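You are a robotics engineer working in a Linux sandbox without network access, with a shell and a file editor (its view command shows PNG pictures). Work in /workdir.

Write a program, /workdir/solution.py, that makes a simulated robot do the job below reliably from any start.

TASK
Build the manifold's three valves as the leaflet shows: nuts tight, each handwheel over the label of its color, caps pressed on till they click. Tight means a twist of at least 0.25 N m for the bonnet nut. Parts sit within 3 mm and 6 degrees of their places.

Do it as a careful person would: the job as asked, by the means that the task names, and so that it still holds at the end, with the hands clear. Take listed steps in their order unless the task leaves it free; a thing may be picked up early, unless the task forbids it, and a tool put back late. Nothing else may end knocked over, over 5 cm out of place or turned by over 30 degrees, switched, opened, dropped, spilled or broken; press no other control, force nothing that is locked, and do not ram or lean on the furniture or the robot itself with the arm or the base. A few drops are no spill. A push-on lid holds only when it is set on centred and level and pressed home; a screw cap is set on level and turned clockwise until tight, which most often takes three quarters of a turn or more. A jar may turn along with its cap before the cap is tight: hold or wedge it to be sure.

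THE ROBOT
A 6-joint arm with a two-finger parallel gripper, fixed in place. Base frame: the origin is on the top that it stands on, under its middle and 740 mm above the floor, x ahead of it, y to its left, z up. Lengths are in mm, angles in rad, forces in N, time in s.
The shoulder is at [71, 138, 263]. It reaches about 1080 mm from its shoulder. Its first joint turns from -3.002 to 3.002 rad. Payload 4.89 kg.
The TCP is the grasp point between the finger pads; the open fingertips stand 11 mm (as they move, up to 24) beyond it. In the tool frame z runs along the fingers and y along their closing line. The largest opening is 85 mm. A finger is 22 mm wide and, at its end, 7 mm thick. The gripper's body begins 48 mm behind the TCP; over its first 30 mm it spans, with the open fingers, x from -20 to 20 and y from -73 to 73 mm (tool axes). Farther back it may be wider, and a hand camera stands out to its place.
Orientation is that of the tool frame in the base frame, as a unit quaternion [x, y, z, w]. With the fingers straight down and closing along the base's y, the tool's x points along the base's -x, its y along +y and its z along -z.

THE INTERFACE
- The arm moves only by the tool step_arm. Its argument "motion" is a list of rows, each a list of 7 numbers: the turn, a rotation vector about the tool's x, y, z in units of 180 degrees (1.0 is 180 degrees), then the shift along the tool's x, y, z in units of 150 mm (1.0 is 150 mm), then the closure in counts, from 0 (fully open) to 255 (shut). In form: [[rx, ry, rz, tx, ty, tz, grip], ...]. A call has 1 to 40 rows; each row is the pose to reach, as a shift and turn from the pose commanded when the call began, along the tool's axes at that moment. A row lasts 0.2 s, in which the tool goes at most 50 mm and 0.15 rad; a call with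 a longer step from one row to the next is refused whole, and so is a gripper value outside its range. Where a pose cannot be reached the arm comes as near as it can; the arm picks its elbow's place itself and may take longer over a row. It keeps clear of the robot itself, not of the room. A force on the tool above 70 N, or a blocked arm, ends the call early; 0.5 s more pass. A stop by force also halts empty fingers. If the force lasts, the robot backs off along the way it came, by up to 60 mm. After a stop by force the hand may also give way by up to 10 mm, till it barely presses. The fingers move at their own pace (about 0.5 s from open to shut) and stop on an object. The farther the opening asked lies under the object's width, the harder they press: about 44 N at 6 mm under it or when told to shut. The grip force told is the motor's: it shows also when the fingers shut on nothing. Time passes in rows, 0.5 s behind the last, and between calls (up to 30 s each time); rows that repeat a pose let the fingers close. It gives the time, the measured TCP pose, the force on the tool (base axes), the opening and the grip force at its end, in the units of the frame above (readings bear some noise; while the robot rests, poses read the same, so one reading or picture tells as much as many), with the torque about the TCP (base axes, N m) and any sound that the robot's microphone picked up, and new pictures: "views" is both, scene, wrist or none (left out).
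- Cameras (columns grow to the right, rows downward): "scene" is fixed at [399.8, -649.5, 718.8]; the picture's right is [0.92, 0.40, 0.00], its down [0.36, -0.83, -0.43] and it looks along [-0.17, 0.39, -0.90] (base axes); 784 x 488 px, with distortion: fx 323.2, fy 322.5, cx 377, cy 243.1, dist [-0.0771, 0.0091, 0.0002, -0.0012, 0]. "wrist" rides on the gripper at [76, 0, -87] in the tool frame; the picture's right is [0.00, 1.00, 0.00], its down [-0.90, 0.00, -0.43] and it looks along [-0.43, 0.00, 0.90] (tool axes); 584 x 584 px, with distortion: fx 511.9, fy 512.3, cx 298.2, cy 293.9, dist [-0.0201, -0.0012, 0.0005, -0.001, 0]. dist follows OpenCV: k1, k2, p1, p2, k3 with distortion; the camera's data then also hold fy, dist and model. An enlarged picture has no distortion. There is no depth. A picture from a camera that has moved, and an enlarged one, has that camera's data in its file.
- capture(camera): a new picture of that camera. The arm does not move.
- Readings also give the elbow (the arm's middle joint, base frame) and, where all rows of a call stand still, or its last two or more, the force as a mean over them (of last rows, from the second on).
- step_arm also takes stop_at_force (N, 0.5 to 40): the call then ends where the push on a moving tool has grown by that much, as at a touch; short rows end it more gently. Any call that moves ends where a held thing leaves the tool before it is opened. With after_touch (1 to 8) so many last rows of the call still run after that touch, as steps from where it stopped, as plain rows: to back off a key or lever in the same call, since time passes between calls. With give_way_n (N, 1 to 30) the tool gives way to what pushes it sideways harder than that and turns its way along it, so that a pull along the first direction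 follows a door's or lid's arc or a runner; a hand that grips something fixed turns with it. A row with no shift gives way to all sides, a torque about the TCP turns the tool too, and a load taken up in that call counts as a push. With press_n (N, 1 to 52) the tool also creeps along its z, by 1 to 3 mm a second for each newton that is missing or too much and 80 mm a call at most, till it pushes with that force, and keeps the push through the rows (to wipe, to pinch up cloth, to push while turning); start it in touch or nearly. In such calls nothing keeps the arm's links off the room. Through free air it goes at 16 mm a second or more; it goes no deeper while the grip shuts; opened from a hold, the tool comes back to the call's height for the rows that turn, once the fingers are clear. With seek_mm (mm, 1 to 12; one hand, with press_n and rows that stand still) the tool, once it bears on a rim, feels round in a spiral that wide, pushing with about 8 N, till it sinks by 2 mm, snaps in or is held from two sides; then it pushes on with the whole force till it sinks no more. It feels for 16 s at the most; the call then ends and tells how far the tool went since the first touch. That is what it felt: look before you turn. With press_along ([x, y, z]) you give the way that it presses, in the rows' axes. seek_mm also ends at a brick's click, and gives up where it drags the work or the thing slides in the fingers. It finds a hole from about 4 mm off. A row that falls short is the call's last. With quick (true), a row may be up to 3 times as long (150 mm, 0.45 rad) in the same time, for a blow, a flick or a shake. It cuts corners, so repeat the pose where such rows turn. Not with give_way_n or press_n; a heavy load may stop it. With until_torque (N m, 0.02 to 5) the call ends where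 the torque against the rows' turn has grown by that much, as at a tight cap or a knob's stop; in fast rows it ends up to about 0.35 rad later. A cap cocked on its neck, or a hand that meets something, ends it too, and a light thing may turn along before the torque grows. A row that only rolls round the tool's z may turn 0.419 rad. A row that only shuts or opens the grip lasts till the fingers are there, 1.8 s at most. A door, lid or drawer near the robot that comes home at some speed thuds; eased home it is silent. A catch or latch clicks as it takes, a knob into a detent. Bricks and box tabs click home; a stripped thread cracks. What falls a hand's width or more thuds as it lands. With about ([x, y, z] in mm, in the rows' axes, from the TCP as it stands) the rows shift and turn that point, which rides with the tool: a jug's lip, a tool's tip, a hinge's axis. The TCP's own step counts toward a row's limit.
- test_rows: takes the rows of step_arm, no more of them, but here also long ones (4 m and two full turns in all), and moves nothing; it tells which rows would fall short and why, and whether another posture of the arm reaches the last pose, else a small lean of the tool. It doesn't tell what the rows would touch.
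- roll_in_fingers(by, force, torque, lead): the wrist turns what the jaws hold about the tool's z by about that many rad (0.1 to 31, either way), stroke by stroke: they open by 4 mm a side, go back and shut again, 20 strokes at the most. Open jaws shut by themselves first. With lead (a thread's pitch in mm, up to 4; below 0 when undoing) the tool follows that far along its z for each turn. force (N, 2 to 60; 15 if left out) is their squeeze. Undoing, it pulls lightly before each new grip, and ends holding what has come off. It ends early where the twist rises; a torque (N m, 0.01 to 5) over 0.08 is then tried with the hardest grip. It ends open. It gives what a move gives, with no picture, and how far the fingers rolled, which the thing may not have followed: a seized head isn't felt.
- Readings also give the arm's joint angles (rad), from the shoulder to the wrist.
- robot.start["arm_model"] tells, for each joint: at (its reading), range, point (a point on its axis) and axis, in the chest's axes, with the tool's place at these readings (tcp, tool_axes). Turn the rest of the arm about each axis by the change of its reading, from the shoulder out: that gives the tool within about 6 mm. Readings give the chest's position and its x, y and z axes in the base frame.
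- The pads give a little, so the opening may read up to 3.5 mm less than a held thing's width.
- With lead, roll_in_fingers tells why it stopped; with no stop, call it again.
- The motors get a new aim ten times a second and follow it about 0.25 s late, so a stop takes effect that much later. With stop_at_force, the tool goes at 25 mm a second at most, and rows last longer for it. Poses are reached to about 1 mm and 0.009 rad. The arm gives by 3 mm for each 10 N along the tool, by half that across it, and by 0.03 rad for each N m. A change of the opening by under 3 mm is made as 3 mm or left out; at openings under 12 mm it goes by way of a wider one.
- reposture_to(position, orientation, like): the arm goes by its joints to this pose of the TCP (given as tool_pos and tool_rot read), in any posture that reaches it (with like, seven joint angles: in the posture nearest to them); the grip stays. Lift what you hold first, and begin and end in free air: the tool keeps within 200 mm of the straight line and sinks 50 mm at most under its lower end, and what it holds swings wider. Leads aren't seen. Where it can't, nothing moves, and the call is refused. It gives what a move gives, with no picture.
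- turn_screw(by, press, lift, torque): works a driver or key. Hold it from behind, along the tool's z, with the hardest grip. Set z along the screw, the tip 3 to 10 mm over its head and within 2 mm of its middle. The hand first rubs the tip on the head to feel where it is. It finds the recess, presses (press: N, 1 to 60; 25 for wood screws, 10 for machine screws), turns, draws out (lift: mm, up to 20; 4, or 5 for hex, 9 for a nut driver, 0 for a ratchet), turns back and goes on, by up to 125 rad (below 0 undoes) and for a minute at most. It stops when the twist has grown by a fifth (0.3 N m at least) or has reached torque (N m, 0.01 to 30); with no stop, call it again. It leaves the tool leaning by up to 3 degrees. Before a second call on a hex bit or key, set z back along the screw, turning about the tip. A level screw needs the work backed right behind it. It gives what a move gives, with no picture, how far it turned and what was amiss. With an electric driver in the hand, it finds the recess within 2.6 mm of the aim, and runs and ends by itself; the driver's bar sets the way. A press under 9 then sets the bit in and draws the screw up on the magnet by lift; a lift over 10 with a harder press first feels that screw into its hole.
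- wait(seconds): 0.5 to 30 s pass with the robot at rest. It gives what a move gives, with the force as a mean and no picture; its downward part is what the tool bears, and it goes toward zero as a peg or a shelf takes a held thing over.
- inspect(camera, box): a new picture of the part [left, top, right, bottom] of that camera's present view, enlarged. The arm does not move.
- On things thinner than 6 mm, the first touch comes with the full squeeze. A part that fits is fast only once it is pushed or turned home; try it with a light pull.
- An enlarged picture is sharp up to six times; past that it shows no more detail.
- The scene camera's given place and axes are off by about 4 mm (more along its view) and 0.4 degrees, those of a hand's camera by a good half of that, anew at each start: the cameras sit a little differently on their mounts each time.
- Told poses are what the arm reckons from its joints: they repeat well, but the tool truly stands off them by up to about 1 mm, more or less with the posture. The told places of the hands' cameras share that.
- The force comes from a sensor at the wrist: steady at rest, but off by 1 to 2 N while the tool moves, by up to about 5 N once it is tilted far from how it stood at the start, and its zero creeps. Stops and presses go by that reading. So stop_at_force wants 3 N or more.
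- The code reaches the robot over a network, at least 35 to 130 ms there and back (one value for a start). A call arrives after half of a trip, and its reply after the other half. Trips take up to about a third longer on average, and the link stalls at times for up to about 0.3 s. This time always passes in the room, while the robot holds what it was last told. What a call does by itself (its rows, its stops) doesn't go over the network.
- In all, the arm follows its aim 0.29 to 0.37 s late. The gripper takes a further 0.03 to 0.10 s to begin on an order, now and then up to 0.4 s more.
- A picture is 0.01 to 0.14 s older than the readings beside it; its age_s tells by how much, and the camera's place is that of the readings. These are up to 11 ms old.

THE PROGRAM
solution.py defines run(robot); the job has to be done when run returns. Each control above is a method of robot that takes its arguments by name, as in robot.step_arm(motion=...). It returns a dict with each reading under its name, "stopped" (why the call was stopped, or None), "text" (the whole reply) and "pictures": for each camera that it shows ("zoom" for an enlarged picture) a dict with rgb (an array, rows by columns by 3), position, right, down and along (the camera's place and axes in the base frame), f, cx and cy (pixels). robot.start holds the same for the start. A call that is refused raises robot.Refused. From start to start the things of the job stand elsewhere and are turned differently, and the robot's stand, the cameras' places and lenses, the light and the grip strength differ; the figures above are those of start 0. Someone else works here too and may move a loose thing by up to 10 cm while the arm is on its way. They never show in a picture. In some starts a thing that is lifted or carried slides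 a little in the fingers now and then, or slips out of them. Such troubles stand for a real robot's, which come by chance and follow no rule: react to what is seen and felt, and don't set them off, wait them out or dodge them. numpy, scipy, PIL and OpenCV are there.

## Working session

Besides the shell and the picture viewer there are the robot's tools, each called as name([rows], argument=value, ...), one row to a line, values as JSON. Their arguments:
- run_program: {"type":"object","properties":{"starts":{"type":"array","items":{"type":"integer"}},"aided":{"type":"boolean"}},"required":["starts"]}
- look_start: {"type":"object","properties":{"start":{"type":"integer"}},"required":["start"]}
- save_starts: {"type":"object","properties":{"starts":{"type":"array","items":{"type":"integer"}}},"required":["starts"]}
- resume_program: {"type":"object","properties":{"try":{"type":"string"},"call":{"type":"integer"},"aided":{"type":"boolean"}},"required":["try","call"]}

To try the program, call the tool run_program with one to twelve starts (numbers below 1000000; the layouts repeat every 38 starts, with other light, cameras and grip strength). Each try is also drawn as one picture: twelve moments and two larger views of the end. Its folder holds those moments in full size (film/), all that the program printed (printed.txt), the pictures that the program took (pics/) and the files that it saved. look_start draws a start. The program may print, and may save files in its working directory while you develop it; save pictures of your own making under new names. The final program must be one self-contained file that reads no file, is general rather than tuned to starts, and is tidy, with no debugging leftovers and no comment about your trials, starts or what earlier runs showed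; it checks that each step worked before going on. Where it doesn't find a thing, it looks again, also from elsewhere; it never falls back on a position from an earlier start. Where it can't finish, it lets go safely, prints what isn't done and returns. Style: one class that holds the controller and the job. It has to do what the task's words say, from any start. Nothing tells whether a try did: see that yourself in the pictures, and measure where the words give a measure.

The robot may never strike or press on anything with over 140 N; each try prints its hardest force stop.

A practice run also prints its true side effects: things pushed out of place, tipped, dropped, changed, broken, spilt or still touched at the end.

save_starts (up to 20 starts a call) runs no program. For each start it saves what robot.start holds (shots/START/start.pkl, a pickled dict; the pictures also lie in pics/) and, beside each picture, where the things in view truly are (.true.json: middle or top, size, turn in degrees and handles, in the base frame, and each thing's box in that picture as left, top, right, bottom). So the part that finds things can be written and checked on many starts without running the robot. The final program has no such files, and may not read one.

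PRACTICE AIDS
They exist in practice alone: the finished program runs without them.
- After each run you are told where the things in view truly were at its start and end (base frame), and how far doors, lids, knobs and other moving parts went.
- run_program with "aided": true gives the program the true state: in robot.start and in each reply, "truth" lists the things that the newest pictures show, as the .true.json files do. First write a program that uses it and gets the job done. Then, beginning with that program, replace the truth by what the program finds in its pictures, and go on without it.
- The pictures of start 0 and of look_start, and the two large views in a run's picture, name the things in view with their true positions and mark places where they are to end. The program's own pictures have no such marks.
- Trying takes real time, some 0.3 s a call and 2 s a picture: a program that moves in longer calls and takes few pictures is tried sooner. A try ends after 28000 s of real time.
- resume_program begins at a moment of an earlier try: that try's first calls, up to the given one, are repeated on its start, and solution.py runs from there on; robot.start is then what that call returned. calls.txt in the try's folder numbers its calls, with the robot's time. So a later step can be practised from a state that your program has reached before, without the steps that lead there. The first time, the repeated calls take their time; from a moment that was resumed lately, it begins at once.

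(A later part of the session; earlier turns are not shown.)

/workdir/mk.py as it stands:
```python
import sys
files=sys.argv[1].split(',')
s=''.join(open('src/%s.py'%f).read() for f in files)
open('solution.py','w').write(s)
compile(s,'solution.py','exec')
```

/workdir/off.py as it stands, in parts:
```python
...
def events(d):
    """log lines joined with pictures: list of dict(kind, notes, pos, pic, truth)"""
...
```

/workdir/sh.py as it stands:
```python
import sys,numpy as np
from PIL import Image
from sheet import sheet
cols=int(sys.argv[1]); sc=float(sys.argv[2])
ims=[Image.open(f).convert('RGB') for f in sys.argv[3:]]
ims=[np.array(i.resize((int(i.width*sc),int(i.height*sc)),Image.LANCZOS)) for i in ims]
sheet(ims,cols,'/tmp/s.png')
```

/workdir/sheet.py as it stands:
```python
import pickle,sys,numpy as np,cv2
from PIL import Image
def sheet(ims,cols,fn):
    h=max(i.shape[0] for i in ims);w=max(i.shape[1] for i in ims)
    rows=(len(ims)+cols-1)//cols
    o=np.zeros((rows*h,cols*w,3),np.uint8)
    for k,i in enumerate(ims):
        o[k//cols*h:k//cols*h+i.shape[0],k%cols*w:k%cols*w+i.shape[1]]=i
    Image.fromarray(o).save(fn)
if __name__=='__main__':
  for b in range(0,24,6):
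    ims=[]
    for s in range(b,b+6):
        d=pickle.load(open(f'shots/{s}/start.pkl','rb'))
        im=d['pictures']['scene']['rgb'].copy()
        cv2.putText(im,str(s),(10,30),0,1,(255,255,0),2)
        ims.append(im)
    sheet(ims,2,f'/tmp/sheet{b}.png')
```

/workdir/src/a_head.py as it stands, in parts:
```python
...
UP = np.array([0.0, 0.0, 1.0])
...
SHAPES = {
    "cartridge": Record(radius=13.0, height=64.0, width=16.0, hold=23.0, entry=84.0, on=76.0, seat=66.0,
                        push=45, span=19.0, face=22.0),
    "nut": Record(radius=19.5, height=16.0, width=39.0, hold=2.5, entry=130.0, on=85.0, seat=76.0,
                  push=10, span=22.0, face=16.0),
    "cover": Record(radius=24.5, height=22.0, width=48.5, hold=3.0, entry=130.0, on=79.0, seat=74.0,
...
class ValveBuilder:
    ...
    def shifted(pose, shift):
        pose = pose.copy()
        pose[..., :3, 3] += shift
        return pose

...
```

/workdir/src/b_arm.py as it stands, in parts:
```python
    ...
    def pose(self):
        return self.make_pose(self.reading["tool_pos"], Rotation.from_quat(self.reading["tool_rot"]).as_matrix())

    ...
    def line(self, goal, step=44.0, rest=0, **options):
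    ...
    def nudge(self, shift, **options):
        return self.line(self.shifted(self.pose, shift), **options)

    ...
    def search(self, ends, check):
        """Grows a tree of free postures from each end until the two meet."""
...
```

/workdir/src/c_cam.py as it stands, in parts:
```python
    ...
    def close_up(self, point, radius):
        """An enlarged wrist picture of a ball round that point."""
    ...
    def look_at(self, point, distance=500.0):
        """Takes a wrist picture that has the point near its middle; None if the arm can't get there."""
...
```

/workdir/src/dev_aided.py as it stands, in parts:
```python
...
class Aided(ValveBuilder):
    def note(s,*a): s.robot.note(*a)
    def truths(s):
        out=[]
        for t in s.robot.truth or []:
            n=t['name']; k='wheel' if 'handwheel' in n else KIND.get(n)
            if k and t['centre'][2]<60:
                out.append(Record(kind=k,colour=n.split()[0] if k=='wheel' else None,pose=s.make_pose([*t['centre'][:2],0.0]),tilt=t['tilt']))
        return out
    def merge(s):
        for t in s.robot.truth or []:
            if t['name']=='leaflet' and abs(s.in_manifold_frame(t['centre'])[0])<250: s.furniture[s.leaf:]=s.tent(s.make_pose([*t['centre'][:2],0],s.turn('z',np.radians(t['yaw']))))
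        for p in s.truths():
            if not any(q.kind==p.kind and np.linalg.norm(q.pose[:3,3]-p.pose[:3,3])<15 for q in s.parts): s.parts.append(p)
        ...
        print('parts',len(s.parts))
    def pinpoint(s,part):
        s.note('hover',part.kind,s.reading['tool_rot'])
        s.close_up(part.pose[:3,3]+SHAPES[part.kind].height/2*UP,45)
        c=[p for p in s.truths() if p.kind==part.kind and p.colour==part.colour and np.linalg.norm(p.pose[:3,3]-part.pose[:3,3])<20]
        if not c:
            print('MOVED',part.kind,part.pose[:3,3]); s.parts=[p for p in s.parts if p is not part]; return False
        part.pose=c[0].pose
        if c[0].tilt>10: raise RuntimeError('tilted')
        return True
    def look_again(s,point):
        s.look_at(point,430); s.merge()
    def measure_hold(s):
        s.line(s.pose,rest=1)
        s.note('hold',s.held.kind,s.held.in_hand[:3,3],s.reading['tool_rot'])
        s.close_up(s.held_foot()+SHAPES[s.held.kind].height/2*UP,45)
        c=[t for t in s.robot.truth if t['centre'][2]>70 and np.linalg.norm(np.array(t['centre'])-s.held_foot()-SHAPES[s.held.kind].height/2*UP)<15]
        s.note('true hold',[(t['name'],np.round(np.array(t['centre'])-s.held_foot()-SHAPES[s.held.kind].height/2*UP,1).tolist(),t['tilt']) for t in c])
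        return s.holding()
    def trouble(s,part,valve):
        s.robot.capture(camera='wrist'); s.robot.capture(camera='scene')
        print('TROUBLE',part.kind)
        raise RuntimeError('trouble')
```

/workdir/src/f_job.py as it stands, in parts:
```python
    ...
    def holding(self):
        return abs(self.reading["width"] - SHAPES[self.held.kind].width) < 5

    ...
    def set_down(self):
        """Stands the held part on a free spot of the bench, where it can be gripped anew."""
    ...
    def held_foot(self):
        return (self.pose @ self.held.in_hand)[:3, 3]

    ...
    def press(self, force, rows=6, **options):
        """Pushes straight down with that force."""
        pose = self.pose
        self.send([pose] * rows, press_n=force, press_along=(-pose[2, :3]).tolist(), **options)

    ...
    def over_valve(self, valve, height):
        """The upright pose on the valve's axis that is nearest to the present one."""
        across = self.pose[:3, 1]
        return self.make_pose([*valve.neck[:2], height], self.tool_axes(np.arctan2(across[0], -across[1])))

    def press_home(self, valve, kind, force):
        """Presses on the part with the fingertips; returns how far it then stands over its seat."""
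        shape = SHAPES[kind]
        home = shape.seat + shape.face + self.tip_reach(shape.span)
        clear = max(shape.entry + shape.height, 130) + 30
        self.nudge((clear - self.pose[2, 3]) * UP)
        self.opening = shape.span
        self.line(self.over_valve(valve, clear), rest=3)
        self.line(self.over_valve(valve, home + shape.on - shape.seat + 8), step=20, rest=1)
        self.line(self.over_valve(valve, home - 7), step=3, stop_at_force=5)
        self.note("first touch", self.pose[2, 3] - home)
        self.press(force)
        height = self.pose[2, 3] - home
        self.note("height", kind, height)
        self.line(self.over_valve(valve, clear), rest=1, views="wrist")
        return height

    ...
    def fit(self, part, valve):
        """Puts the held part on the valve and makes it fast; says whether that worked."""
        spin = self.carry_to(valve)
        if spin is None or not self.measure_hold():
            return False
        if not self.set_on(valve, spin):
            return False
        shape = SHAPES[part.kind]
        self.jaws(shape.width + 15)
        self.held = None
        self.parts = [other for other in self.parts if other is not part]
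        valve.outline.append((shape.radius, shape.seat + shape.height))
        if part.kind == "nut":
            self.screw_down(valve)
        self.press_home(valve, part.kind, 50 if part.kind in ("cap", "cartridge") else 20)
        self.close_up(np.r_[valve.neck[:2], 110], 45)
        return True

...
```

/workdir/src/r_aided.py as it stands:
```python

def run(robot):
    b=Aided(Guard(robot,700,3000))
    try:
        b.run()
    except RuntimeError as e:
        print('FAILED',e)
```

```bash
cd /workdir && for s in 2 13; do grep -E "^# (true hold|touch|pressed|first|height)|roll_in|heard" runs/017_start$s/log.txt | sed -e 's/roll_in_fingers {.*}//' -e 's/step_arm {.*}.*heard/heard/' | cut -c1-150 | tr '\n' ' ' | sed 's/# true hold/\n/g'; echo; done
```

```text
 [('valve cartridge', [0.2, 0.1, -0.1], 0)] # touch [-0.16, -0.12, 80.5] # pressed [-0.07, -0.33, 64.7] # first touch 0.45 # height cartridge -5.15 
 [('valve cartridge', [-0.4, 0.2, 0.1], 0)] # touch [-0.28, -0.78, 81.2] # pressed [0.18, -0.92, 65.9] # first touch 0.85 # height cartridge 0.45 
 [('valve cartridge', [0.4, -0.2, -0.0], 0)] # touch [-0.1, 0.21, 81.0] # pressed [-0.01, -0.68, 64.7] # first touch 0.55 # height cartridge 0.25 
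 [('bonnet nut', [-0.5, 0.4, -0.2], 0)] # touch [-0.2, -0.02, 80.9] 137  274.8 [261.3, -685.4, 102.3] [0.1, 0.2, 0.0] [-0.03, -0.01, -0.01] 57.9 0.0 fingers rolled: 18.326|strokes: 7 138  297.4 [261.1, -685.3, 102.4] [-0.1, -0.4, 0.6] [0.03, -0.03, -0.01] 58.2 0.1 fingers rolled: 0.506|strokes: 2|stopped: the twist at the wrist ros # first touch 0.5 # height nut 0.6 
 [('bonnet nut', [-0.6, -0.3, -0.0], 0)] # touch [-0.02, 0.07, 80.91] 162  398.2 [194.7, -618.3, 102.0] [0.3, 0.3, 1.1] [-0.05, 0.04, -0.02] 58.2 0.1 fingers rolled: 18.5|strokes: 7 163  419.9 [194.7, -618.3, 101.8] [-0.2, 0.0, 0.8] [-0.01, -0.03, -0.03] 57.9 0.1 fingers rolled: 0.332|strokes: 2|stopped: the twist at the wrist ros # first touch 0.6 # height nut 0.5 
 [('bonnet nut', [-0.6, 0.5, 0.1], 0)] # touch [0.05, -0.03, 80.9] 200  539.5 [127.4, -551.5, 102.5] [0.0, 0.4, 1.1] [-0.04, -0.01, 0.0] 57.9 0.0 fingers rolled: 18.326|strokes: 7 201  560.5 [127.3, -552.0, 102.7] [0.4, 0.2, 0.1] [-0.02, 0.08, -0.02] 57.9 0.0 fingers rolled: 0.332|strokes: 2|stopped: the twist at the wrist rose  # first touch 0.7 # height nut 0.6 
 [('chrome cover', [0.2, -0.5, -0.2], 0)] # touch [-0.3, 0.19, 74.4] # first touch 0.6 # height cover 0.5 
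 [('chrome cover', [-0.5, 0.5, 0.3], 0)] # touch [0.11, 0.02, 74.0] # first touch 0.4 # height cover 0.3 
 [('chrome cover', [-0.4, -0.3, -0.0], 0)] # touch [0.27, 0.04, 74.3] # first touch 0.8 # height cover 0.6 
 [('blue handwheel', [-0.7, 0.1, -0.5], 0)] # touch [-0.15, -0.28, 105.9] # first touch -0.3 # height wheel -0.4 
 [('red handwheel', [-0.7, 0.2, 0.2], 0)] # touch [0.21, -0.3, 106.07] # first touch -0.4 # height wheel -0.4 
 [('green handwheel', [-0.4, 0.3, -0.5], 0)] # touch [-0.12, 0.01, 105.8] # first touch -0.2 # height wheel -0.4 
 [('stem cap', [-0.3, -0.8, 0.1], 0)] # touch [0.3, 0.33, 123.3] # first touch 0.7 377 heard: snap # height cap -1.0 
 [('stem cap', [0.1, -0.0, -0.1], 0)] # touch [0.48, -0.6, 123.1] # first touch 0.7 400 heard: snap # height cap -0.9 
 [('stem cap', [0.1, -0.7, -0.5], 0)] # touch [0.48, 0.36, 123.4] # first touch 0.5 422 heard: snap # height cap -0.9 

 [('valve cartridge', [-0.2, -0.4, 0.8], 0)] # touch [-0.22, 0.17, 81.1] # pressed [-0.06, -0.38, 64.9] # first touch 0.05 # height cartridge -0.55 
 [('valve cartridge', [-0.6, 0.1, -0.2], 0)] # touch [-0.15, -0.43, 81.4] # pressed [-0.04, -0.73, 65.2] # first touch 0.65 # height cartridge 0.05 
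 [('valve cartridge', [-0.8, -0.0, 0.2], 0)] # touch [-0.24, -0.49, 80.58] # pressed [-0.4, -1.77, 65.55] # first touch 0.75 # height cartridge -0.45 
 [('bonnet nut', [-1.1, -0.9, 0.0], 0)] # touch [-0.11, 0.44, 80.71] 136  260.7 [262.2, -685.8, 102.2] [0.0, 0.4, -0.1] [-0.07, 0.02, 0.0] 57.3 0.0 fingers rolled: 18.5|strokes: 7 137  282.5 [262.3, -686.1, 102.5] [0.5, 0.3, 0.3] [-0.07, 0.08, -0.01] 57.3 0.0 fingers rolled: 0.332|strokes: 2|stopped: the twist at the wrist rose  # first touch 0.2 # height nut 0.0 
 [('bonnet nut', [-0.8, -0.4, -0.0], 0)] # touch [-0.19, 0.4, 80.9] 161  382.2 [194.7, -618.2, 101.3] [0.4, 0.3, -0.8] [-0.04, 0.06, -0.01] 57.3 0.1 fingers rolled: 18.326|strokes: 7 162  404.7 [194.6, -618.2, 101.1] [-0.2, 0.5, -1.1] [-0.07, -0.01, -0.01] 57.3 0.0 fingers rolled: 0.489|strokes: 2|stopped: the twist at the wrist ro # first touch 0.3 # height nut 0.2 
 [('bonnet nut', [-0.6, 0.3, -0.3], 0)] # touch [-0.1, 0.18, 81.21] 186  505.6 [128.1, -551.7, 102.3] [0.2, 0.6, -1.0] [-0.08, 0.03, -0.01] 57.9 0.0 fingers rolled: 18.326|strokes: 7 187  528.6 [128.1, -551.6, 102.5] [-0.1, 0.6, -0.7] [-0.07, 0.0, 0.0] 57.9 0.0 fingers rolled: 0.506|strokes: 2|stopped: the twist at the wrist rose t # first touch 0.4 # height nut 0.3 
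 [('chrome cover', [-0.6, -0.2, -0.3], 0)] # touch [0.41, 0.17, 74.3] # first touch 0.1 # height cover 0.0 
 [('chrome cover', [-0.1, 0.1, 0.4], 0)] # touch [-0.21, -0.16, 74.1] # first touch 0.0 # height cover -0.1 
 [('chrome cover', [-0.1, 0.5, -0.0], 0)] # touch [-0.32, -0.12, 74.4] # first touch 0.3 # height cover 0.2 
 [('blue handwheel', [-0.1, 0.2, 0.3], 0)] # touch [-0.15, -0.54, 105.5] # first touch -0.5 # height wheel -0.6 
 [('red handwheel', [-0.2, 0.4, -0.1], 0)] # touch [-0.5, -0.37, 105.7] # first touch -0.6 # height wheel -0.7 
 [('green handwheel', [-0.5, 0.3, -0.1], 1)] # touch [-0.07, -0.01, 105.6] # first touch -0.5 # height wheel -0.6 
 [('stem cap', [-0.2, 0.2, -0.3], 0)] # touch [0.19, -0.21, 123.21] # first touch 0.3 375 heard: snap # height cap -1.3 
 [('stem cap', [-0.7, -0.6, 0.4], 0)] # touch [0.13, 0.11, 123.3] # first touch 0.1 398 heard: snap # height cap -1.5 
 [('stem cap', [-0.3, -0.3, -0.1], 0)] # touch [0.08, -0.66, 123.5] # first touch 0.4 420 heard: snap # height cap -1.2 
```

```bash
cd /workdir && ls runs/017_start1/pics/*.png | tail -3; python3 - <<'E'
from off import *
ev=events('runs/017_start1')
for e in ev[-8:]:
    print(e['i'],e['fn'][-14:],[(t['centre'],t['tilt'],t['yaw']) for t in e['truth'] if 'nut' in t['name'] and t['centre'][0]<300])
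E
python3 sh.py 2 1 $(ls runs/017_start1/pics/*.png | tail -2)
```

```text
runs/017_start1/pics/165_zoom.png
runs/017_start1/pics/173_wrist.png
runs/017_start1/pics/174_scene.png
130 /156_wrist.png [([92.0, -624.0, 8.0], 0, -56.0)]
132 /158_wrist.png [([92.0, -624.0, 8.0], 0, -56.0)]
133 s/159_zoom.png [([92.0, -624.0, 8.0], 0, -56.0)]
135 /161_wrist.png [([92.0, -624.0, 8.0], 0, -56.0)]
137 /164_wrist.png [([92.0, -624.0, 8.0], 0, -56.0)]
138 s/165_zoom.png [([92.0, -624.0, 8.0], 0, -56.0)]
145 /173_wrist.png [([134.0, -689.0, 12.0], 168, 161.0)]
146 /174_scene.png [([138.0, -688.0, 11.0], 169, 135.0)]
```

View /tmp/s.png

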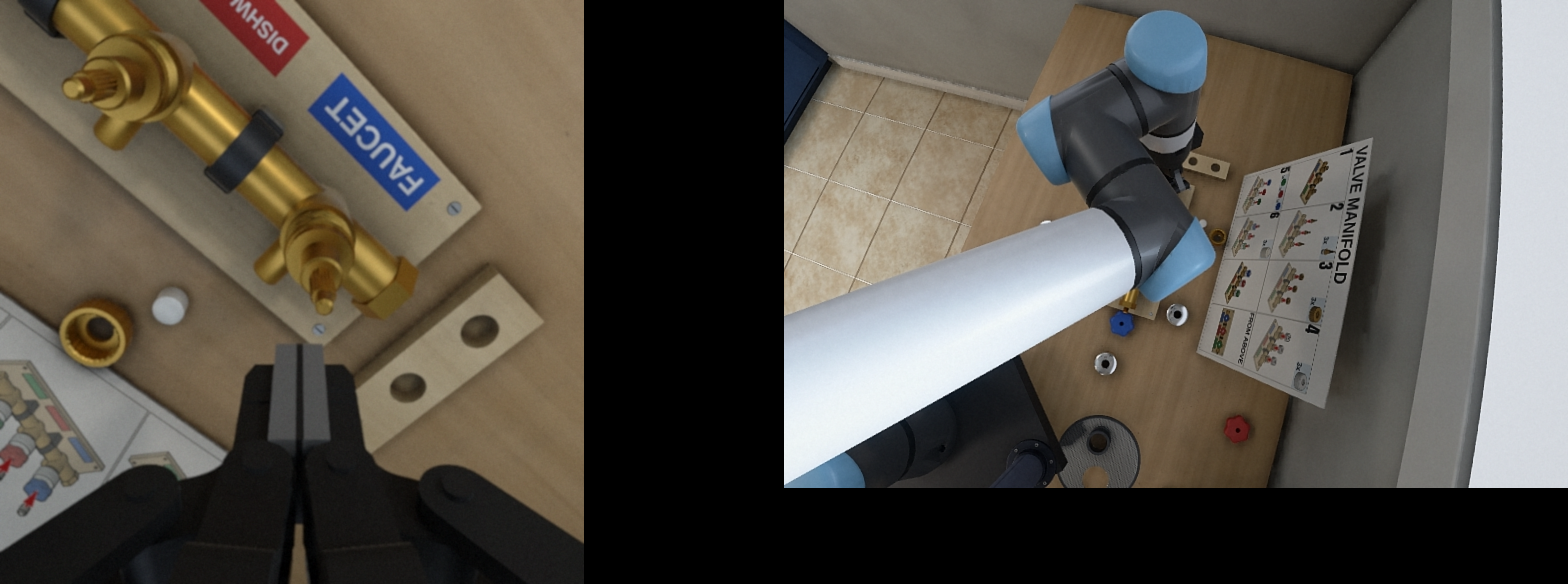

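```bash
cd /workdir && grep -h roll_in runs/017_start2/log.txt | head -2 | cut -c1-400; grep -A12 "true hold" runs/017_start2/log.txt | head -16 | cut -c1-200; sed -n 1,5p runs/017_start2/calls.txt | cut -c1-200; ls runs/017_start2; cat runs/017_start2/printed.txt | tail -3
```

```text
137 roll_in_fingers {'by': 28, 'force': 20, 'torque': 0.45, 'lead': 1.6} 274.8 [261.3, -685.4, 102.3] [0.1, 0.2, 0.0] [-0.03, -0.01, -0.01] 57.9 0.0 fingers rolled: 18.326|strokes: 7
138 roll_in_fingers {'by': 28, 'force': 20, 'torque': 0.45, 'lead': 1.6} 297.4 [261.1, -685.3, 102.4] [-0.1, -0.4, 0.6] [0.03, -0.03, -0.01] 58.2 0.1 fingers rolled: 0.506|strokes: 2|stopped: the twist at the wrist rose to the torque asked for
# true hold [('valve cartridge', [0.2, 0.1, -0.1], 0)]
62 step_arm {'motion': 2} 79.2 [260.6, -686.2, 143.6] [0.3, -0.4, -0.3] [0.06, 0.03, 0.03] 15.7 30.9 
63 step_arm {'motion': 2} 80.3 [260.7, -686.4, 136.2] [-0.3, 0.0, 0.5] [-0.01, -0.03, 0.01] 15.7 30.8 
64 step_arm {'motion': 8, 'stop_at_force': 5} 82.0 [260.7, -686.3, 128.2] [-0.1, -1.3, -0.1] [0.02, -0.05, 0.02] 15.7 30.9 stopped in row 5: the force on the tool changed by as much as was asked; the 
# touch [-0.16, -0.12, 80.5]
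65 step_arm {'motion': 6, 'press_n': 45, 'press_along': [-0.0080117676587379, -0.0059838264690324, 0.9999500014499583]} 83.8 [260.7, -686.6, 112.4] [-2.1, 12.6, 36.7] [0.34, 0.01, 0.05] 15.7 31.0 
# pressed [-0.07, -0.33, 64.7]
66 step_arm {'motion': 1} 85.8 [260.7, -686.5, 112.3] [-0.1, -0.1, 0.7] [-0.01, 0.01, 0.01] 31.7 0.1 
67 step_arm {'motion': 2} 86.8 [260.9, -686.2, 160.7] [1.1, -0.6, 0.5] [0.08, 0.18, -0.01] 31.7 0.1 
68 step_arm {'motion': 4} 88.3 [262.1, -685.9, 178.2] [-0.1, -0.3, -0.2] [0.05, -0.01, -0.01] 18.2 0.1 
69 step_arm {'motion': 4} 89.8 [261.9, -685.8, 129.5] [0.1, -0.1, 0.2] [0.0, 0.04, 0.0] 18.2 0.0 
70 step_arm {'motion': 9, 'stop_at_force': 5} 92.1 [262.2, -685.7, 112.2] [0.0, -0.6, 1.0] [0.13, 0.03, 0.01] 18.9 0.1 stopped in row 9: the force on the tool changed by as much as was asked; the comm
# first touch 0.45
--
# true hold [('valve cartridge', [-0.4, 0.2, 0.1], 0)]
86 step_arm {'motion': 2} 121.6 [194.4, -618.7, 142.7] [-0.2, 0.4, 0.2] [-0.07, -0.02, 0.03] 16.0 31.0 
1 0.1 s test_rows
2 3.2 s step_arm
3 3.4 s test_rows
4 5.7 s step_arm
5 5.8 s test_rows
calls.txt
film
film.png
log.txt
pics
printed.txt
solution.py
truth.pkl
parts 15
```

```bash
cd /workdir && python3 - <<'E'
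s=open('src/dev_aided.py').read()
a=s.index("    def pinpoint(s,part):")
s=s[:a]+'''    def pinpoint(s,part):
        s.note('hover',part.kind,s.reading['tool_rot'])
        s.close_up(part.pose[:3,3]+SHAPES[part.kind].height/2*UP,45)
        c=[p for p in s.truths() if p.kind==part.kind and p.colour==part.colour and np.linalg.norm(p.pose[:3,3]-part.pose[:3,3])<20]
        if not c:
            s.note('MOVED',part.kind,part.pose[:3,3]); s.parts=[p for p in s.parts if p is not part]; return False
        part.pose=c[0].pose
        if c[0].tilt>10:
            s.note('TILTED',part.kind,c[0].tilt); part.kind0=part.kind; part.colour='bad'; raise Skip()
        return True
    def look_again(s,point):
        s.look_at(point,430); s.merge()
    def measure_hold(s):
        s.line(s.pose,rest=1)
        s.note('hold',s.held.kind,s.held.in_hand[:3,3],s.reading['tool_rot'])
        s.close_up(s.held_foot()+SHAPES[s.held.kind].height/2*UP,45)
        c=[t for t in s.robot.truth if t['centre'][2]>70 and np.linalg.norm(np.array(t['centre'])-s.held_foot()-SHAPES[s.held.kind].height/2*UP)<15]
        s.note('true hold',[(t['name'],np.round(np.array(t['centre'])-s.held_foot()-SHAPES[s.held.kind].height/2*UP,1).tolist(),t['tilt']) for t in c])
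        if c:
            d=np.array(c[0]['centre'])-s.held_foot()-SHAPES[s.held.kind].height/2*UP
            if np.linalg.norm(d)>1.8:
                s.note('SLID',d); s.held.in_hand=np.linalg.inv(s.pose)@s.shifted(s.pose@s.held.in_hand,d)
        return s.holding()
    def trouble(s,part,valve):
        s.note('TROUBLE',part.kind,s.reading['width'])
        if s.holding():
            s.close_up(s.held_foot()+SHAPES[s.held.kind].height/2*UP,45)
            s.nudge(40*UP); s.set_down()
        else:
            s.held=None; s.parts=[p for p in s.parts if p is not part]
            s.reading=s.robot.wait(seconds=3); s.opening=85
            s.look_at(s.pose[:3,3]*[1,1,0]); s.merge()
    def build(s,kind,valve):
        if getattr(valve,'bad',0) and kind=='cap' or getattr(valve,'bad',0)==2: return
        try: super().build(kind,valve)
        except (Skip,RuntimeError) as e:
            s.note('SKIP',kind,e); valve.bad=2 if kind=='cartridge' else 1
            if s.held is not None: raise RuntimeError('held')
class Skip(Exception): pass
'''
open('src/dev_aided.py','w').write(s)
s=open('src/f_job.py').read()
s=s.replace('''        self.press(force)
        height''','''        if self.pose[2, 3] - home > 1.8 or kind == "cap":
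            self.press(force)
        height''')
s=s.replace('50 if part.kind in ("cap", "cartridge") else 20','35 if part.kind in ("cap", "cartridge") else 20')
s=s.replace("self.line(self.over_valve(valve, clear), rest=1, views=\"wrist\")","self.line(self.over_valve(valve, clear), rest=1)")
open('src/f_job.py','w').write(s)
E
sed -i 's/700,3000/800,6000/' src/r_aided.py; python3 mk.py a_head,b_arm,c_cam,d_fit,f_job,dev,dev_aided,r_aided
```

```text
(no output)
```

run_program(starts=[1,3,4,5,6,7,8,9,15,17], aided=true)

```text
start 1: the program ran to its end; ended at 899 s after 424 calls; force stops 1, the hardest at 180 N; side effects: none; picture: runs/018_start1/film.png
truly, at the start (base frame, mm): valve cartridge middle [392.0, -895.0, 32.0], turned 63.0 degrees; chrome cover middle [325.0, -357.0, 11.0], turned 128.0 degrees; blue handwheel middle [64.0, -414.0, 8.0], turned 44.0 degrees; valve cartridge middle [376.0, -759.0, 32.0], turned 48.0 degrees; chrome cover middle [26.0, -528.0, 11.0], turned -147.0 degrees; red handwheel middle [-239.0, -526.0, 8.0], turned -105.0 degrees; valve cartridge middle [459.0, -508.0, 32.0], turned 153.0 degrees; chrome cover middle [7.0, -349.0, 11.0], turned 62.0 degrees; green handwheel middle [163.0, -270.0, 8.0], turned -137.0 degrees; bonnet nut middle [119.0, -641.0, 8.0], turned -33.0 degrees; stem cap middle [177.0, -675.0, 8.0], turned -177.0 degrees; bonnet nut middle [490.0, -728.0, 8.0], turned -38.0 degrees; stem cap middle [262.0, -407.0, 8.0], turned 150.0 degrees; bonnet nut middle [499.0, -830.0, 8.0], turned 20.0 degrees; stem cap middle [235.0, -459.0, 8.0], turned 177.0 degrees
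truly, at the end (base frame, mm): chrome cover middle [194.0, -548.0, 85.0], turned 77.0 degrees; blue handwheel middle [262.0, -616.0, 114.0], turned 8.0 degrees; chrome cover middle [261.0, -616.0, 85.0], turned 168.0 degrees; red handwheel middle [195.0, -548.0, 114.0], turned -110.0 degrees; chrome cover middle [127.0, -481.0, 85.0], turned 61.0 degrees; green handwheel middle [127.0, -481.0, 114.0], turned -137.0 degrees; stem cap middle [262.0, -616.0, 130.0], turned 123.0 degrees; stem cap middle [127.0, -481.0, 130.0], turned 141.0 degrees; stem cap middle [194.0, -548.0, 130.0], turned 177.0 degrees; leaflet middle [18.0, -743.0, 133.0], turned 135.0 degrees; cartridge holder middle [318.0, -728.0, 9.0], turned 135.0 degrees
parts 15

start 3: the program ran to its end; ended at 943 s after 428 calls; force stops 0; side effects: none; picture: runs/018_start3/film.png
truly, at the start (base frame, mm): valve cartridge middle [202.0, -419.0, 32.0], turned 140.0 degrees; chrome cover middle [-16.0, -503.0, 11.0], turned -166.0 degrees; blue handwheel middle [-82.0, -345.0, 8.0], turned 149.0 degrees; valve cartridge middle [165.0, -644.0, 32.0], turned -119.0 degrees; chrome cover middle [58.0, -304.0, 11.0], turned 144.0 degrees; red handwheel middle [-240.0, -404.0, 8.0], turned -127.0 degrees; valve cartridge middle [298.0, -813.0, 32.0], turned -112.0 degrees; chrome cover middle [-97.0, -438.0, 11.0], turned -44.0 degrees; green handwheel middle [-5.0, -394.0, 8.0], turned 166.0 degrees; bonnet nut middle [483.0, -641.0, 8.0], turned -40.0 degrees; stem cap middle [375.0, -502.0, 8.0], turned -114.0 degrees; bonnet nut middle [348.0, -550.0, 8.0], turned -50.0 degrees; stem cap middle [71.0, -623.0, 8.0], turned -47.0 degrees; bonnet nut middle [381.0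, -723.0, 8.0], turned 86.0 degrees; stem cap middle [344.0, -450.0, 8.0], turned -32.0 degrees
truly, at the end (base frame, mm): chrome cover middle [226.0, -580.0, 85.0], turned -156.0 degrees; blue handwheel middle [226.0, -580.0, 114.0], turned 105.0 degrees; chrome cover middle [160.0, -512.0, 85.0], turned 154.0 degrees; red handwheel middle [159.0, -513.0, 114.0], turned -165.0 degrees; chrome cover middle [93.0, -446.0, 85.0], turned -50.0 degrees; green handwheel middle [92.0, -446.0, 114.0], turned 166.0 degrees; stem cap middle [92.0, -446.0, 130.0], turned -144.0 degrees; stem cap middle [226.0, -580.0, 130.0], turned -16.0 degrees; stem cap middle [159.0, -513.0, 130.0], turned -44.0 degrees; leaflet middle [-31.0, -703.0, 133.0], turned 135.0 degrees; cartridge holder middle [283.0, -693.0, 9.0], turned 135.0 degrees
parts 15

start 4: the program ran to its end; ended at 940 s after 428 calls; force stops 0; side effects: none; picture: runs/018_start4/film.png
truly, at the start (base frame, mm): valve cartridge middle [516.0, -554.0, 32.0], turned 0.0 degrees; chrome cover middle [136.0, -298.0, 11.0], turned -151.0 degrees; blue handwheel middle [-99.0, -450.0, 8.0], turned -175.0 degrees; valve cartridge middle [278.0, -426.0, 32.0], turned 85.0 degrees; chrome cover middle [220.0, -328.0, 11.0], turned -93.0 degrees; red handwheel middle [-233.0, -459.0, 8.0], turned -39.0 degrees; valve cartridge middle [479.0, -664.0, 32.0], turned -120.0 degrees; chrome cover middle [-2.0, -503.0, 11.0], turned -49.0 degrees; green handwheel middle [53.0, -383.0, 8.0], turned 66.0 degrees; bonnet nut middle [419.0, -613.0, 8.0], turned 160.0 degrees; stem cap middle [475.0, -733.0, 8.0], turned 98.0 degrees; bonnet nut middle [164.0, -675.0, 8.0], turned -142.0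 degrees; stem cap middle [81.0, -604.0, 8.0], turned 148.0 degrees; bonnet nut middle [408.0, -761.0, 8.0], turned -24.0 degrees; stem cap middle [414.0, -532.0, 8.0], turned 109.0 degrees
truly, at the end (base frame, mm): chrome cover middle [127.0, -481.0, 85.0], turned -131.0 degrees; blue handwheel middle [262.0, -615.0, 114.0], turned -150.0 degrees; chrome cover middle [195.0, -549.0, 85.0], turned -104.0 degrees; red handwheel middle [195.0, -548.0, 114.0], turned -89.0 degrees; chrome cover middle [262.0, -615.0, 85.0], turned -109.0 degrees; green handwheel middle [127.0, -481.0, 114.0], turned 66.0 degrees; stem cap middle [127.0, -481.0, 130.0], turned 69.0 degrees; stem cap middle [262.0, -616.0, 130.0], turned 149.0 degrees; stem cap middle [195.0, -548.0, 130.0], turned 87.0 degrees; leaflet middle [32.0, -753.0, 133.0], turned 136.0 degrees; cartridge holder middle [318.0, -728.0, 9.0], turned 135.0 degrees
parts 15

start 5: the program ran to its end; ended at 911 s after 423 calls; force stops 0; side effects: none; picture: runs/018_start5/film.png
truly, at the start (base frame, mm): valve cartridge middle [475.0, -578.0, 32.0], turned 34.0 degrees; chrome cover middle [173.0, -395.0, 11.0], turned 163.0 degrees; blue handwheel middle [178.0, -679.0, 8.0], turned 7.0 degrees; valve cartridge middle [285.0, -400.0, 32.0], turned 55.0 degrees; chrome cover middle [311.0, -473.0, 11.0], turned 133.0 degrees; red handwheel middle [-167.0, -455.0, 8.0], turned -17.0 degrees; valve cartridge middle [291.0, -838.0, 32.0], turned -171.0 degrees; chrome cover middle [13.0, -361.0, 11.0], turned -66.0 degrees; green handwheel middle [237.0, -343.0, 8.0], turned 124.0 degrees; bonnet nut middle [416.0, -900.0, 8.0], turned -157.0 degrees; stem cap middle [378.0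, -625.0, 8.0], turned -176.0 degrees; bonnet nut middle [433.0, -665.0, 8.0], turned 56.0 degrees; stem cap middle [125.0, -291.0, 8.0], turned 139.0 degrees; bonnet nut middle [381.0, -829.0, 8.0], turned 144.0 degrees; stem cap middle [429.0, -467.0, 8.0], turned -19.0 degrees; leaflet middle [3.0, -729.0, 133.0], turned 136.0 degrees
truly, at the end (base frame, mm): chrome cover middle [194.0, -548.0, 85.0], turned 172.0 degrees; blue handwheel middle [262.0, -615.0, 114.0], turned 8.0 degrees; valve cartridge middle [195.0, -548.0, 98.0], turned 44.0 degrees; chrome cover middle [261.0, -616.0, 85.0], turned 122.0 degrees; red handwheel middle [195.0, -548.0, 114.0], turned -92.0 degrees; chrome cover middle [127.0, -481.0, 85.0], turned -126.0 degrees; green handwheel middle [128.0, -481.0, 114.0], turned 104.0 degrees; stem cap middle [262.0, -615.0, 130.0], turned -177.0 degrees; stem cap middle [127.0, -481.0, 130.0], turned 149.0 degrees; stem cap middle [374.0, -548.0, 8.0], turned 3.0 degrees; leaflet middle [3.0, -729.0, 133.0], turned 136.0 degrees; cartridge holder middle [318.0, -728.0, 9.0], turned 135.0 degrees
parts 15

start 6: the program ran to its end; ended at 980 s after 445 calls; force stops 0; side effects: none; picture: runs/018_start6/film.png
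truly, at the start (base frame, mm): valve cartridge middle [192.0, -925.0, 32.0], turned -36.0 degrees; chrome cover middle [-4.0, -324.0, 11.0], turned 22.0 degrees; blue handwheel middle [12.0, -568.0, 8.0], turned 44.0 degrees; valve cartridge middle [106.0, -648.0, 32.0], turned 100.0 degrees; chrome cover middle [213.0, -292.0, 11.0], turned -163.0 degrees; red handwheel middle [-218.0, -534.0, 8.0], turned 53.0 degrees; valve cartridge middle [348.0, -865.0, 32.0], turned -32.0 degrees; chrome cover middle [-74.0, -425.0, 11.0], turned -174.0 degrees; green handwheel middle [-169.0, -447.0, 8.0], turned 59.0 degrees; bonnet nut middle [306.0, -381.0, 8.0], turned -12.0 degrees; stem cap middle [68.0, -309.0, 8.0], turned 91.0 degrees; bonnet nut middle [417.0, -553.0, 8.0], turned 171.0 degrees; stem cap middle [437.0, -626.0, 8.0], turned 105.0 degrees; bonnet nut middle [284.0, -542.0, 8.0], turned 58.0 degrees; stem cap middle [187.0, -465.0, 8.0], turned 147.0 degrees
truly, at the end (base frame, mm): chrome cover middle [57.0, -480.0, 85.0], turned 114.0 degrees; blue handwheel middle [191.0, -615.0, 114.0], turned 44.0 degrees; chrome cover middle [191.0, -615.0, 85.0], turned -161.0 degrees; red handwheel middle [124.0, -548.0, 114.0], turned -107.0 degrees; green handwheel middle [57.0, -481.0, 114.0], turned -26.0 degrees; stem cap middle [124.0, -548.0, 130.0], turned 111.0 degrees; stem cap middle [57.0, -481.0, 130.0], turned 85.0 degrees; stem cap middle [191.0, -616.0, 130.0], turned 150.0 degrees; leaflet middle [-27.0, -749.0, 133.0], turned 133.0 degrees; cartridge holder middle [247.0, -728.0, 9.0], turned 135.0 degrees
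parts 15

start 7: the program ran to its end; ended at 958 s after 455 calls; force stops 0; side effects: none; picture: runs/018_start7/film.png
truly, at the start (base frame, mm): valve cartridge middle [248.0, -492.0, 32.0], turned -129.0 degrees; chrome cover middle [72.0, -371.0, 11.0], turned 68.0 degrees; blue handwheel middle [25.0, -601.0, 8.0], turned -140.0 degrees; valve cartridge middle [452.0, -840.0, 32.0], turned -91.0 degrees; chrome cover middle [115.0, -698.0, 11.0], turned -125.0 degrees; red handwheel middle [-77.0, -416.0, 8.0], turned 175.0 degrees; valve cartridge middle [460.0, -494.0, 32.0], turned 84.0 degrees; green handwheel middle [217.0, -404.0, 8.0], turned 166.0 degrees; bonnet nut middle [179.0, -761.0, 8.0], turned -16.0 degrees; stem cap middle [277.0, -555.0, 8.0], turned 86.0 degrees; bonnet nut middle [341.0, -961.0, 8.0], turned -101.0 degrees; stem cap middle [393.0, -552.0, 8.0], turned 66.0 degrees; bonnet nut middle [437.0, -738.0, 8.0], turned 139.0 degrees; stem cap middle [305.0, -393.0, 8.0], turned 163.0 degrees; cartridge holder middle [283.0, -764.0, 9.0], turned 135.0 degrees; leaflet middle [-31.0, -773.0, 133.0], turned 135.0 degrees
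truly, at the end (base frame, mm): blue handwheel middle [227.0, -651.0, 114.0], turned -110.0 degrees; chrome cover middle [227.0, -650.0, 85.0], turned -125.0 degrees; red handwheel middle [160.0, -583.0, 114.0], turned -130.0 degrees; chrome cover middle [92.0, -516.0, 85.0], turned 45.0 degrees; green handwheel middle [92.0, -517.0, 114.0], turned 146.0 degrees; stem cap middle [226.0, -651.0, 130.0], turned 86.0 degrees; stem cap middle [159.0, -584.0, 130.0], turned 46.0 degrees; stem cap middle [92.0, -516.0, 130.0], turned 133.0 degrees; leaflet middle [-31.0, -773.0, 133.0], turned 135.0 degrees; cartridge holder middle [283.0, -764.0, 9.0], turned 135.0 degrees
parts 15

start 8: the program ran to its end; ended at 912 s after 438 calls; force stops 0; side effects: none; picture: runs/018_start8/film.png
truly, at the start (base frame, mm): valve cartridge middle [388.0, -503.0, 32.0], turned -143.0 degrees; chrome cover middle [75.0, -666.0, 11.0], turned 22.0 degrees; blue handwheel middle [216.0, -417.0, 8.0], turned -172.0 degrees; valve cartridge middle [154.0, -723.0, 32.0], turned 165.0 degrees; chrome cover middle [52.0, -430.0, 11.0], turned 38.0 degrees; red handwheel middle [-202.0, -546.0, 8.0], turned -14.0 degrees; valve cartridge middle [495.0, -783.0, 32.0], turned -156.0 degrees; chrome cover middle [-29.0, -459.0, 11.0], turned 89.0 degrees; green handwheel middle [-12.0, -569.0, 8.0], turned -33.0 degrees; bonnet nut middle [255.0, -928.0, 8.0], turned -22.0 degrees; stem cap middle [96.0, -386.0, 8.0], turned 29.0 degrees; bonnet nut middle [217.0, -775.0, 8.0], turned -165.0 degrees; stem cap middle [437.0, -722.0, 8.0], turned -101.0 degrees; bonnet nut middle [427.0, -923.0, 8.0], turned 83.0 degrees; stem cap middle [278.0, -474.0, 8.0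], turned -88.0 degrees
truly, at the end (base frame, mm): chrome cover middle [262.0, -686.0, 85.0], turned 31.0 degrees; blue handwheel middle [262.0, -686.0, 114.0], turned -173.0 degrees; chrome cover middle [194.0, -619.0, 85.0], turned 27.0 degrees; red handwheel middle [195.0, -619.0, 114.0], turned 35.0 degrees; chrome cover middle [127.0, -551.0, 85.0], turned 86.0 degrees; green handwheel middle [127.0, -552.0, 114.0], turned 7.0 degrees; stem cap middle [127.0, -552.0, 130.0], turned 39.0 degrees; stem cap middle [262.0, -686.0, 130.0], turned -112.0 degrees; stem cap middle [195.0, -619.0, 130.0], turned -98.0 degrees; leaflet middle [5.0, -809.0, 133.0], turned 135.0 degrees; cartridge holder middle [319.0, -799.0, 9.0], turned 135.0 degrees
parts 15

start 9: the program ran to its end; ended at 898 s after 428 calls; force stops 0; side effects: none; picture: runs/018_start9/film.png
truly, at the start (base frame, mm): valve cartridge middle [92.0, -590.0, 32.0], turned -88.0 degrees; chrome cover middle [337.0, -539.0, 11.0], turned -50.0 degrees; blue handwheel middle [-62.0, -471.0, 8.0], turned -61.0 degrees; valve cartridge middle [345.0, -802.0, 32.0], turned -136.0 degrees; chrome cover middle [318.0, -384.0, 11.0], turned -105.0 degrees; red handwheel middle [-217.0, -410.0, 8.0], turned 118.0 degrees; valve cartridge middle [430.0, -522.0, 32.0], turned 180.0 degrees; chrome cover middle [277.0, -470.0, 11.0], turned -114.0 degrees; green handwheel middle [35.0, -306.0, 8.0], turned -50.0 degrees; bonnet nut middle [522.0, -673.0, 8.0], turned -89.0 degrees; stem cap middle [365.0, -464.0, 8.0], turned -79.0 degrees; bonnet nut middle [377.0, -599.0, 8.0], turned 161.0 degrees; stem cap middle [158.0, -351.0, 8.0], turned -26.0 degrees; bonnet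 nut middle [376.0, -862.0, 8.0], turned 126.0 degrees; stem cap middle [397.0, -732.0, 8.0], turned 100.0 degrees
truly, at the end (base frame, mm): chrome cover middle [262.0, -615.0, 85.0], turned -50.0 degrees; blue handwheel middle [262.0, -616.0, 114.0], turned -122.0 degrees; chrome cover middle [128.0, -481.0, 85.0], turned -126.0 degrees; red handwheel middle [195.0, -549.0, 114.0], turned 76.0 degrees; chrome cover middle [195.0, -549.0, 85.0], turned -124.0 degrees; green handwheel middle [128.0, -481.0, 114.0], turned -50.0 degrees; stem cap middle [195.0, -548.0, 130.0], turned -109.0 degrees; stem cap middle [127.0, -481.0, 130.0], turned -26.0 degrees; stem cap middle [262.0, -616.0, 130.0], turned 90.0 degrees; leaflet middle [44.0, -754.0, 133.0], turned 132.0 degrees; cartridge holder middle [318.0, -728.0, 9.0], turned 135.0 degrees
parts 15

start 15: the program ran to its end; ended at 697 s after 324 calls; force stops 0; side effects: none; picture: runs/018_start15/film.png
truly, at the start (base frame, mm): valve cartridge middle [67.0, -531.0, 32.0], turned -166.0 degrees; chrome cover middle [325.0, -355.0, 11.0], turned -149.0 degrees; blue handwheel middle [-129.0, -362.0, 8.0], turned 129.0 degrees; valve cartridge middle [161.0, -681.0, 32.0], turned -70.0 degrees; chrome cover middle [-36.0, -503.0, 11.0], turned 39.0 degrees; red handwheel middle [-253.0, -517.0, 8.0], turned 95.0 degrees; valve cartridge middle [214.0, -822.0, 32.0], turned 47.0 degrees; chrome cover middle [-35.0, -390.0, 11.0], turned 67.0 degrees; green handwheel middle [123.0, -260.0, 8.0], turned -158.0 degrees; bonnet nut middle [183.0, -909.0, 8.0], turned 119.0 degrees; stem cap middle [268.0, -429.0, 8.0], turned 139.0 degrees; bonnet nut middle [256.0, -868.0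, 8.0], turned 108.0 degrees; stem cap middle [233.0, -323.0, 8.0], turned 101.0 degrees; bonnet nut middle [368.0, -783.0, 8.0], turned 71.0 degrees; stem cap middle [52.0, -333.0, 8.0], turned 175.0 degrees; leaflet middle [-31.0, -703.0, 133.0], turned 135.0 degrees
truly, at the end (base frame, mm): valve cartridge middle [25.0, -572.0, 10.0], turned 114.0 degrees; chrome cover middle [226.0, -579.0, 85.0], turned -174.0 degrees; blue handwheel middle [227.0, -580.0, 114.0], turned 110.0 degrees; chrome cover middle [92.0, -446.0, 85.0], turned 69.0 degrees; chrome cover middle [205.0, -223.0, 11.0], turned -176.0 degrees; green handwheel middle [91.0, -446.0, 114.0], turned -178.0 degrees; bonnet nut middle [183.0, -909.0, 8.0], turned 119.0 degrees; stem cap middle [227.0, -580.0, 130.0], turned 125.0 degrees; stem cap middle [192.0, -338.0, 8.0], turned 16.0 degrees; stem cap middle [92.0, -446.0, 130.0], turned 155.0 degrees; leaflet middle [-31.0, -703.0, 133.0], turned 135.0 degrees; cartridge holder middle [283.0, -693.0, 9.0], turned 135.0 degrees
parts 15

start 17: the program ran to its end; ended at 735 s after 324 calls; force stops 0; side effects: none; picture: runs/018_start17/film.png
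truly, at the start (base frame, mm): valve cartridge middle [119.0, -652.0, 32.0], turned 80.0 degrees; chrome cover middle [-193.0, -497.0, 11.0], turned 10.0 degrees; blue handwheel middle [229.0, -347.0, 8.0], turned -119.0 degrees; valve cartridge middle [366.0, -471.0, 32.0], turned -113.0 degrees; chrome cover middle [-229.0, -409.0, 11.0], turned -27.0 degrees; red handwheel middle [-98.0, -404.0, 8.0], turned 141.0 degrees; valve cartridge middle [420.0, -503.0, 32.0], turned 4.0 degrees; chrome cover middle [85.0, -251.0, 11.0], turned -104.0 degrees; green handwheel middle [-23.0, -281.0, 8.0], turned 22.0 degrees; bonnet nut middle [295.0, -456.0, 8.0], turned 150.0 degrees; stem cap middle [159.0, -706.0, 8.0], turned 10.0 degrees; bonnet nut middle [434.0, -816.0, 8.0], turned -125.0 degrees; stem cap middle [87.0, -547.0, 8.0], turned -100.0 degrees; bonnet nut middle [381.0, -701.0, 8.0], turned -179.0 degrees; stem cap middle [71.0, -604.0, 8.0], turned 126.0 degrees
truly, at the end (base frame, mm): chrome cover middle [-193.0, -497.0, 11.0], turned 10.0 degrees; blue handwheel middle [227.0, -580.0, 114.0], turned -139.0 degrees; valve cartridge middle [159.0, -513.0, 98.0], turned -133.0 degrees; chrome cover middle [-229.0, -409.0, 11.0], turned -27.0 degrees; red handwheel middle [159.0, -513.0, 114.0], turned 158.0 degrees; valve cartridge middle [92.0, -446.0, 98.0], turned -36.0 degrees; chrome cover middle [227.0, -579.0, 85.0], turned -94.0 degrees; green handwheel middle [92.0, -446.0, 114.0], turned -23.0 degrees; stem cap middle [159.0, -706.0, 8.0], turned 10.0 degrees; bonnet nut middle [92.0, -445.0, 84.0], turned -158.0 degrees; stem cap middle [227.0, -580.0, 130.0], turned -100.0 degrees; stem cap middle [71.0, -604.0, 8.0], turned 126.0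 degrees; leaflet middle [-31.0, -703.0, 133.0], turned 135.0 degrees; cartridge holder middle [283.0, -693.0, 9.0], turned 135.0 degrees
parts 15
```

```bash
cd /workdir; cat > summ.py <<'E'
import sys,glob,re
for d in sorted(glob.glob('runs/%s_start*'%sys.argv[1]),key=lambda x:int(x.split('start')[1])):
    out=[];kind=''
    for l in open(d+'/log.txt'):
        if l.startswith('# pick'): kind=l.split()[2]
        if re.match('# (SLID|MOVED|TILTED|TROUBLE|SKIP)',l): out.append(kind+':'+l[2:60].strip())
        elif 'left the tool' in l: out.append('%s:LEFT@%s t%s'%(kind,l.split()[0],re.search(r'\} ([\d.]+ \[.*?\])',l).group(1)))
        elif 'stopped' in l and not re.search('as much as was asked|twist at the wrist',l): out.append(kind+':STOP@'+l.split()[0])
    print(d.split('start')[1],'; '.join(out)[:700])
E
python3 summ.py 018
```

```text
1 cover:STOP@203; wheel:STOP@268; wheel:STOP@270; wheel:TROUBLE wheel 52.0; wheel:LEFT@310 t727.9 [368.7, -469.9, 84.5]; wheel:TROUBLE wheel 0.0
3 
4 cap:MOVED cap [414.0, -532.0, 0.0]
5 nut:SLID [0.23, 0.37, -6.2]; nut:MOVED nut [416.0, -900.0, 0.0]; cap:LEFT@390 t862.5 [429.1, -467.2, 99.0]; cap:TILTED cap 180; cap:SKIP cap
6 cap:MOVED cap [187.0, -465.0, 0.0]
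7 nut:LEFT@148 t286.4 [437.7, -738.2, 90.8]; nut:LEFT@162 t304.1 [443.2, -732.2, 75.3]
8 cover:LEFT@229 t578.4 [55.5, -436.8, 71.8]; wheel:LEFT@323 t722.9 [250.6, -596.4, 189.7]; wheel:TROUBLE wheel 0.0
9 nut:MOVED nut [522.0, -673.0, 0.0]
15 cartridge:LEFT@82 t118.1 [102.0, -526.9, 189.8]; cartridge:TROUBLE cartridge 0.0; cartridge:TILTED cartridge 104; cartridge:SKIP cartridge; cover:LEFT@193 t484.4 [300.0, -517.6, 311.6]; cover:TROUBLE cover 0.0
17 cover:SKIP cover the cover of the red valve could not be fitted; cover:SKIP cover the cover of the green valve could not be fitte
```

```bash
cd /workdir && awk '$1>=199&&$1<=204 || $1>=263&&$1<=272' runs/018_start1/log.txt | cut -c1-330; grep -n "^# station" runs/018_start1/log.txt | sed -n '7p;10,11p'; grep calibration runs/018_start1/log.txt | cut -c1-100
```

```text
199 inspect {'camera': 'wrist', 'box': [117, 213, 479, 575]}  1.60 times; it has an f, cx and cy of its own
200 step_arm {'motion': 2} 551.3 [263.8, -614.8, 166.7] [0.1, -0.1, -0.3] [-0.01, 0.02, 0.01] 47.1 28.6 
201 step_arm {'motion': 2} 552.4 [263.7, -614.8, 158.6] [-0.6, 0.7, -0.4] [-0.1, -0.08, 0.03] 47.1 28.6 
202 step_arm {'motion': 21, 'stop_at_force': 5} 557.4 [264.7, -615.1, 99.1] [-0.4, -0.2, 1.7] [-0.01, 0.0, 0.02] 47.1 28.6 
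203 step_arm {'motion': 1} 558.0 [260.9, -615.5, 107.4] [8.8, -9.9, 16.3] [-0.14, -0.56, -0.05] 55.2 13.6 stops so far: 1, the hardest at 180 N|stopped in row 1: the force on the tool passed its limit at 180 N (the readings are from after the stop); the commanded pose is now the measured one
204 step_arm {'motion': 2} 559.8 [254.6, -608.5, 172.6] [-0.6, 0.6, 0.2] [-0.1, -0.07, 0.01] 63.9 0.0 stops so far: 1, the hardest at 180 N
263 step_arm {'motion': 2} 648.3 [263.3, -616.5, 165.8] [-1.0, 0.5, 0.5] [-0.09, -0.15, 0.0] 52.4 27.1 stops so far: 1, the hardest at 180 N
264 step_arm {'motion': 2} 649.5 [264.9, -617.5, 161.3] [2.6, -2.9, 6.4] [-0.07, -0.19, 0.0] 52.4 26.6 stops so far: 1, the hardest at 180 N
265 step_arm {'motion': 11, 'stop_at_force': 5} 650.8 [265.2, -617.5, 158.6] [0.6, -1.9, 2.0] [-0.08, -0.21, -0.01] 52.0 26.3 stops so far: 1, the hardest at 180 N|stopped in row 4: the force on the tool changed by as much as was asked; the commanded pose now lies on the row's line, as far along as the tool got
266 step_arm {'motion': 6, 'press_n': 14, 'press_along': [-0.09913512973054041, 0.0025396190571414234, 0.9950707393890916]} 652.8 [265.8, -618.7, 157.3] [5.1, -3.8, 11.8] [-0.14, -0.29, -0.01] 52.0 26.2 stops so far: 1, the hardest at 180 N
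267 step_arm {'motion': 10, 'stop_at_force': 5} 654.0 [266.5, -619.5, 155.1] [-0.2, 0.2, -0.7] [-0.05, -0.04, 0.0] 52.0 25.6 stops so far: 1, the hardest at 180 N|stopped in row 3: the force on the tool changed by as much as was asked; the commanded pose now lies on the row's line, as far along as the tool got
268 step_arm {'motion': 6, 'press_n': 14, 'press_along': [-0.09170462586790698, -0.0003142831691353952, 0.9957862033692357], 'seek_mm': 2} 659.1 [267.9, -620.5, 147.0] [-1.2, 0.0, 1.6] [0.0, -0.19, -0.01] 52.0 25.8 the tool went since the first touch: [0.4, -0.1, -0.1]|stops so far: 1, the hardest at 180 N|stopped in row 6: it s
269 step_arm {'motion': 7, 'stop_at_force': 5} 660.2 [267.9, -620.5, 147.0] [-1.4, 0.0, 1.2] [-0.03, -0.21, -0.01] 52.0 25.7 stops so far: 1, the hardest at 180 N|stopped in row 3: the force on the tool changed by as much as was asked; the commanded pose now lies on the row's line, as far along as the tool got
270 step_arm {'motion': 6, 'press_n': 14, 'press_along': [-0.10290191276755588, 0.003827335740173316, 0.9946841447665236], 'seek_mm': 4} 666.1 [268.4, -619.1, 147.5] [-1.4, -1.2, 1.1] [-0.02, -0.12, 0.0] 52.0 25.6 the tool went since the first touch: [0.4, 1.4, 0.3]|stops so far: 1, the hardest at 180 N|stopped in row 6: it sank
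271 inspect {'camera': 'wrist', 'box': [120, 213, 476, 570]}  1.62 times; it has an f, cx and cy of its own
272 step_arm {'motion': 1} 667.1 [268.6, -619.0, 187.1] [-0.8, 0.0, -0.1] [-0.01, -0.09, -0.01] 51.5 26.1 stops so far: 1, the hardest at 180 N
249:# station [-1.83, 401.31, 71.99, 0.05, -0.09, -2.1] 6.0 [7.57, 2.03, 74.59]
336:# station [-1.82, 321.09, 82.08, -0.06, -0.08, -0.94] 6.0 [5.04, -6.01, 74.59]
375:# station [-1.25, 440.76, 76.65, 0.0, 0.0, -0.03] 0.0 [0.0, 0.0, 75.0]
# calibration [-0.78, -1.58, -2.06, -1.73, -0.91, -0.33, -0.01, -0.3, -1.9, -0.59, -1.87, -0.46, -1.
```

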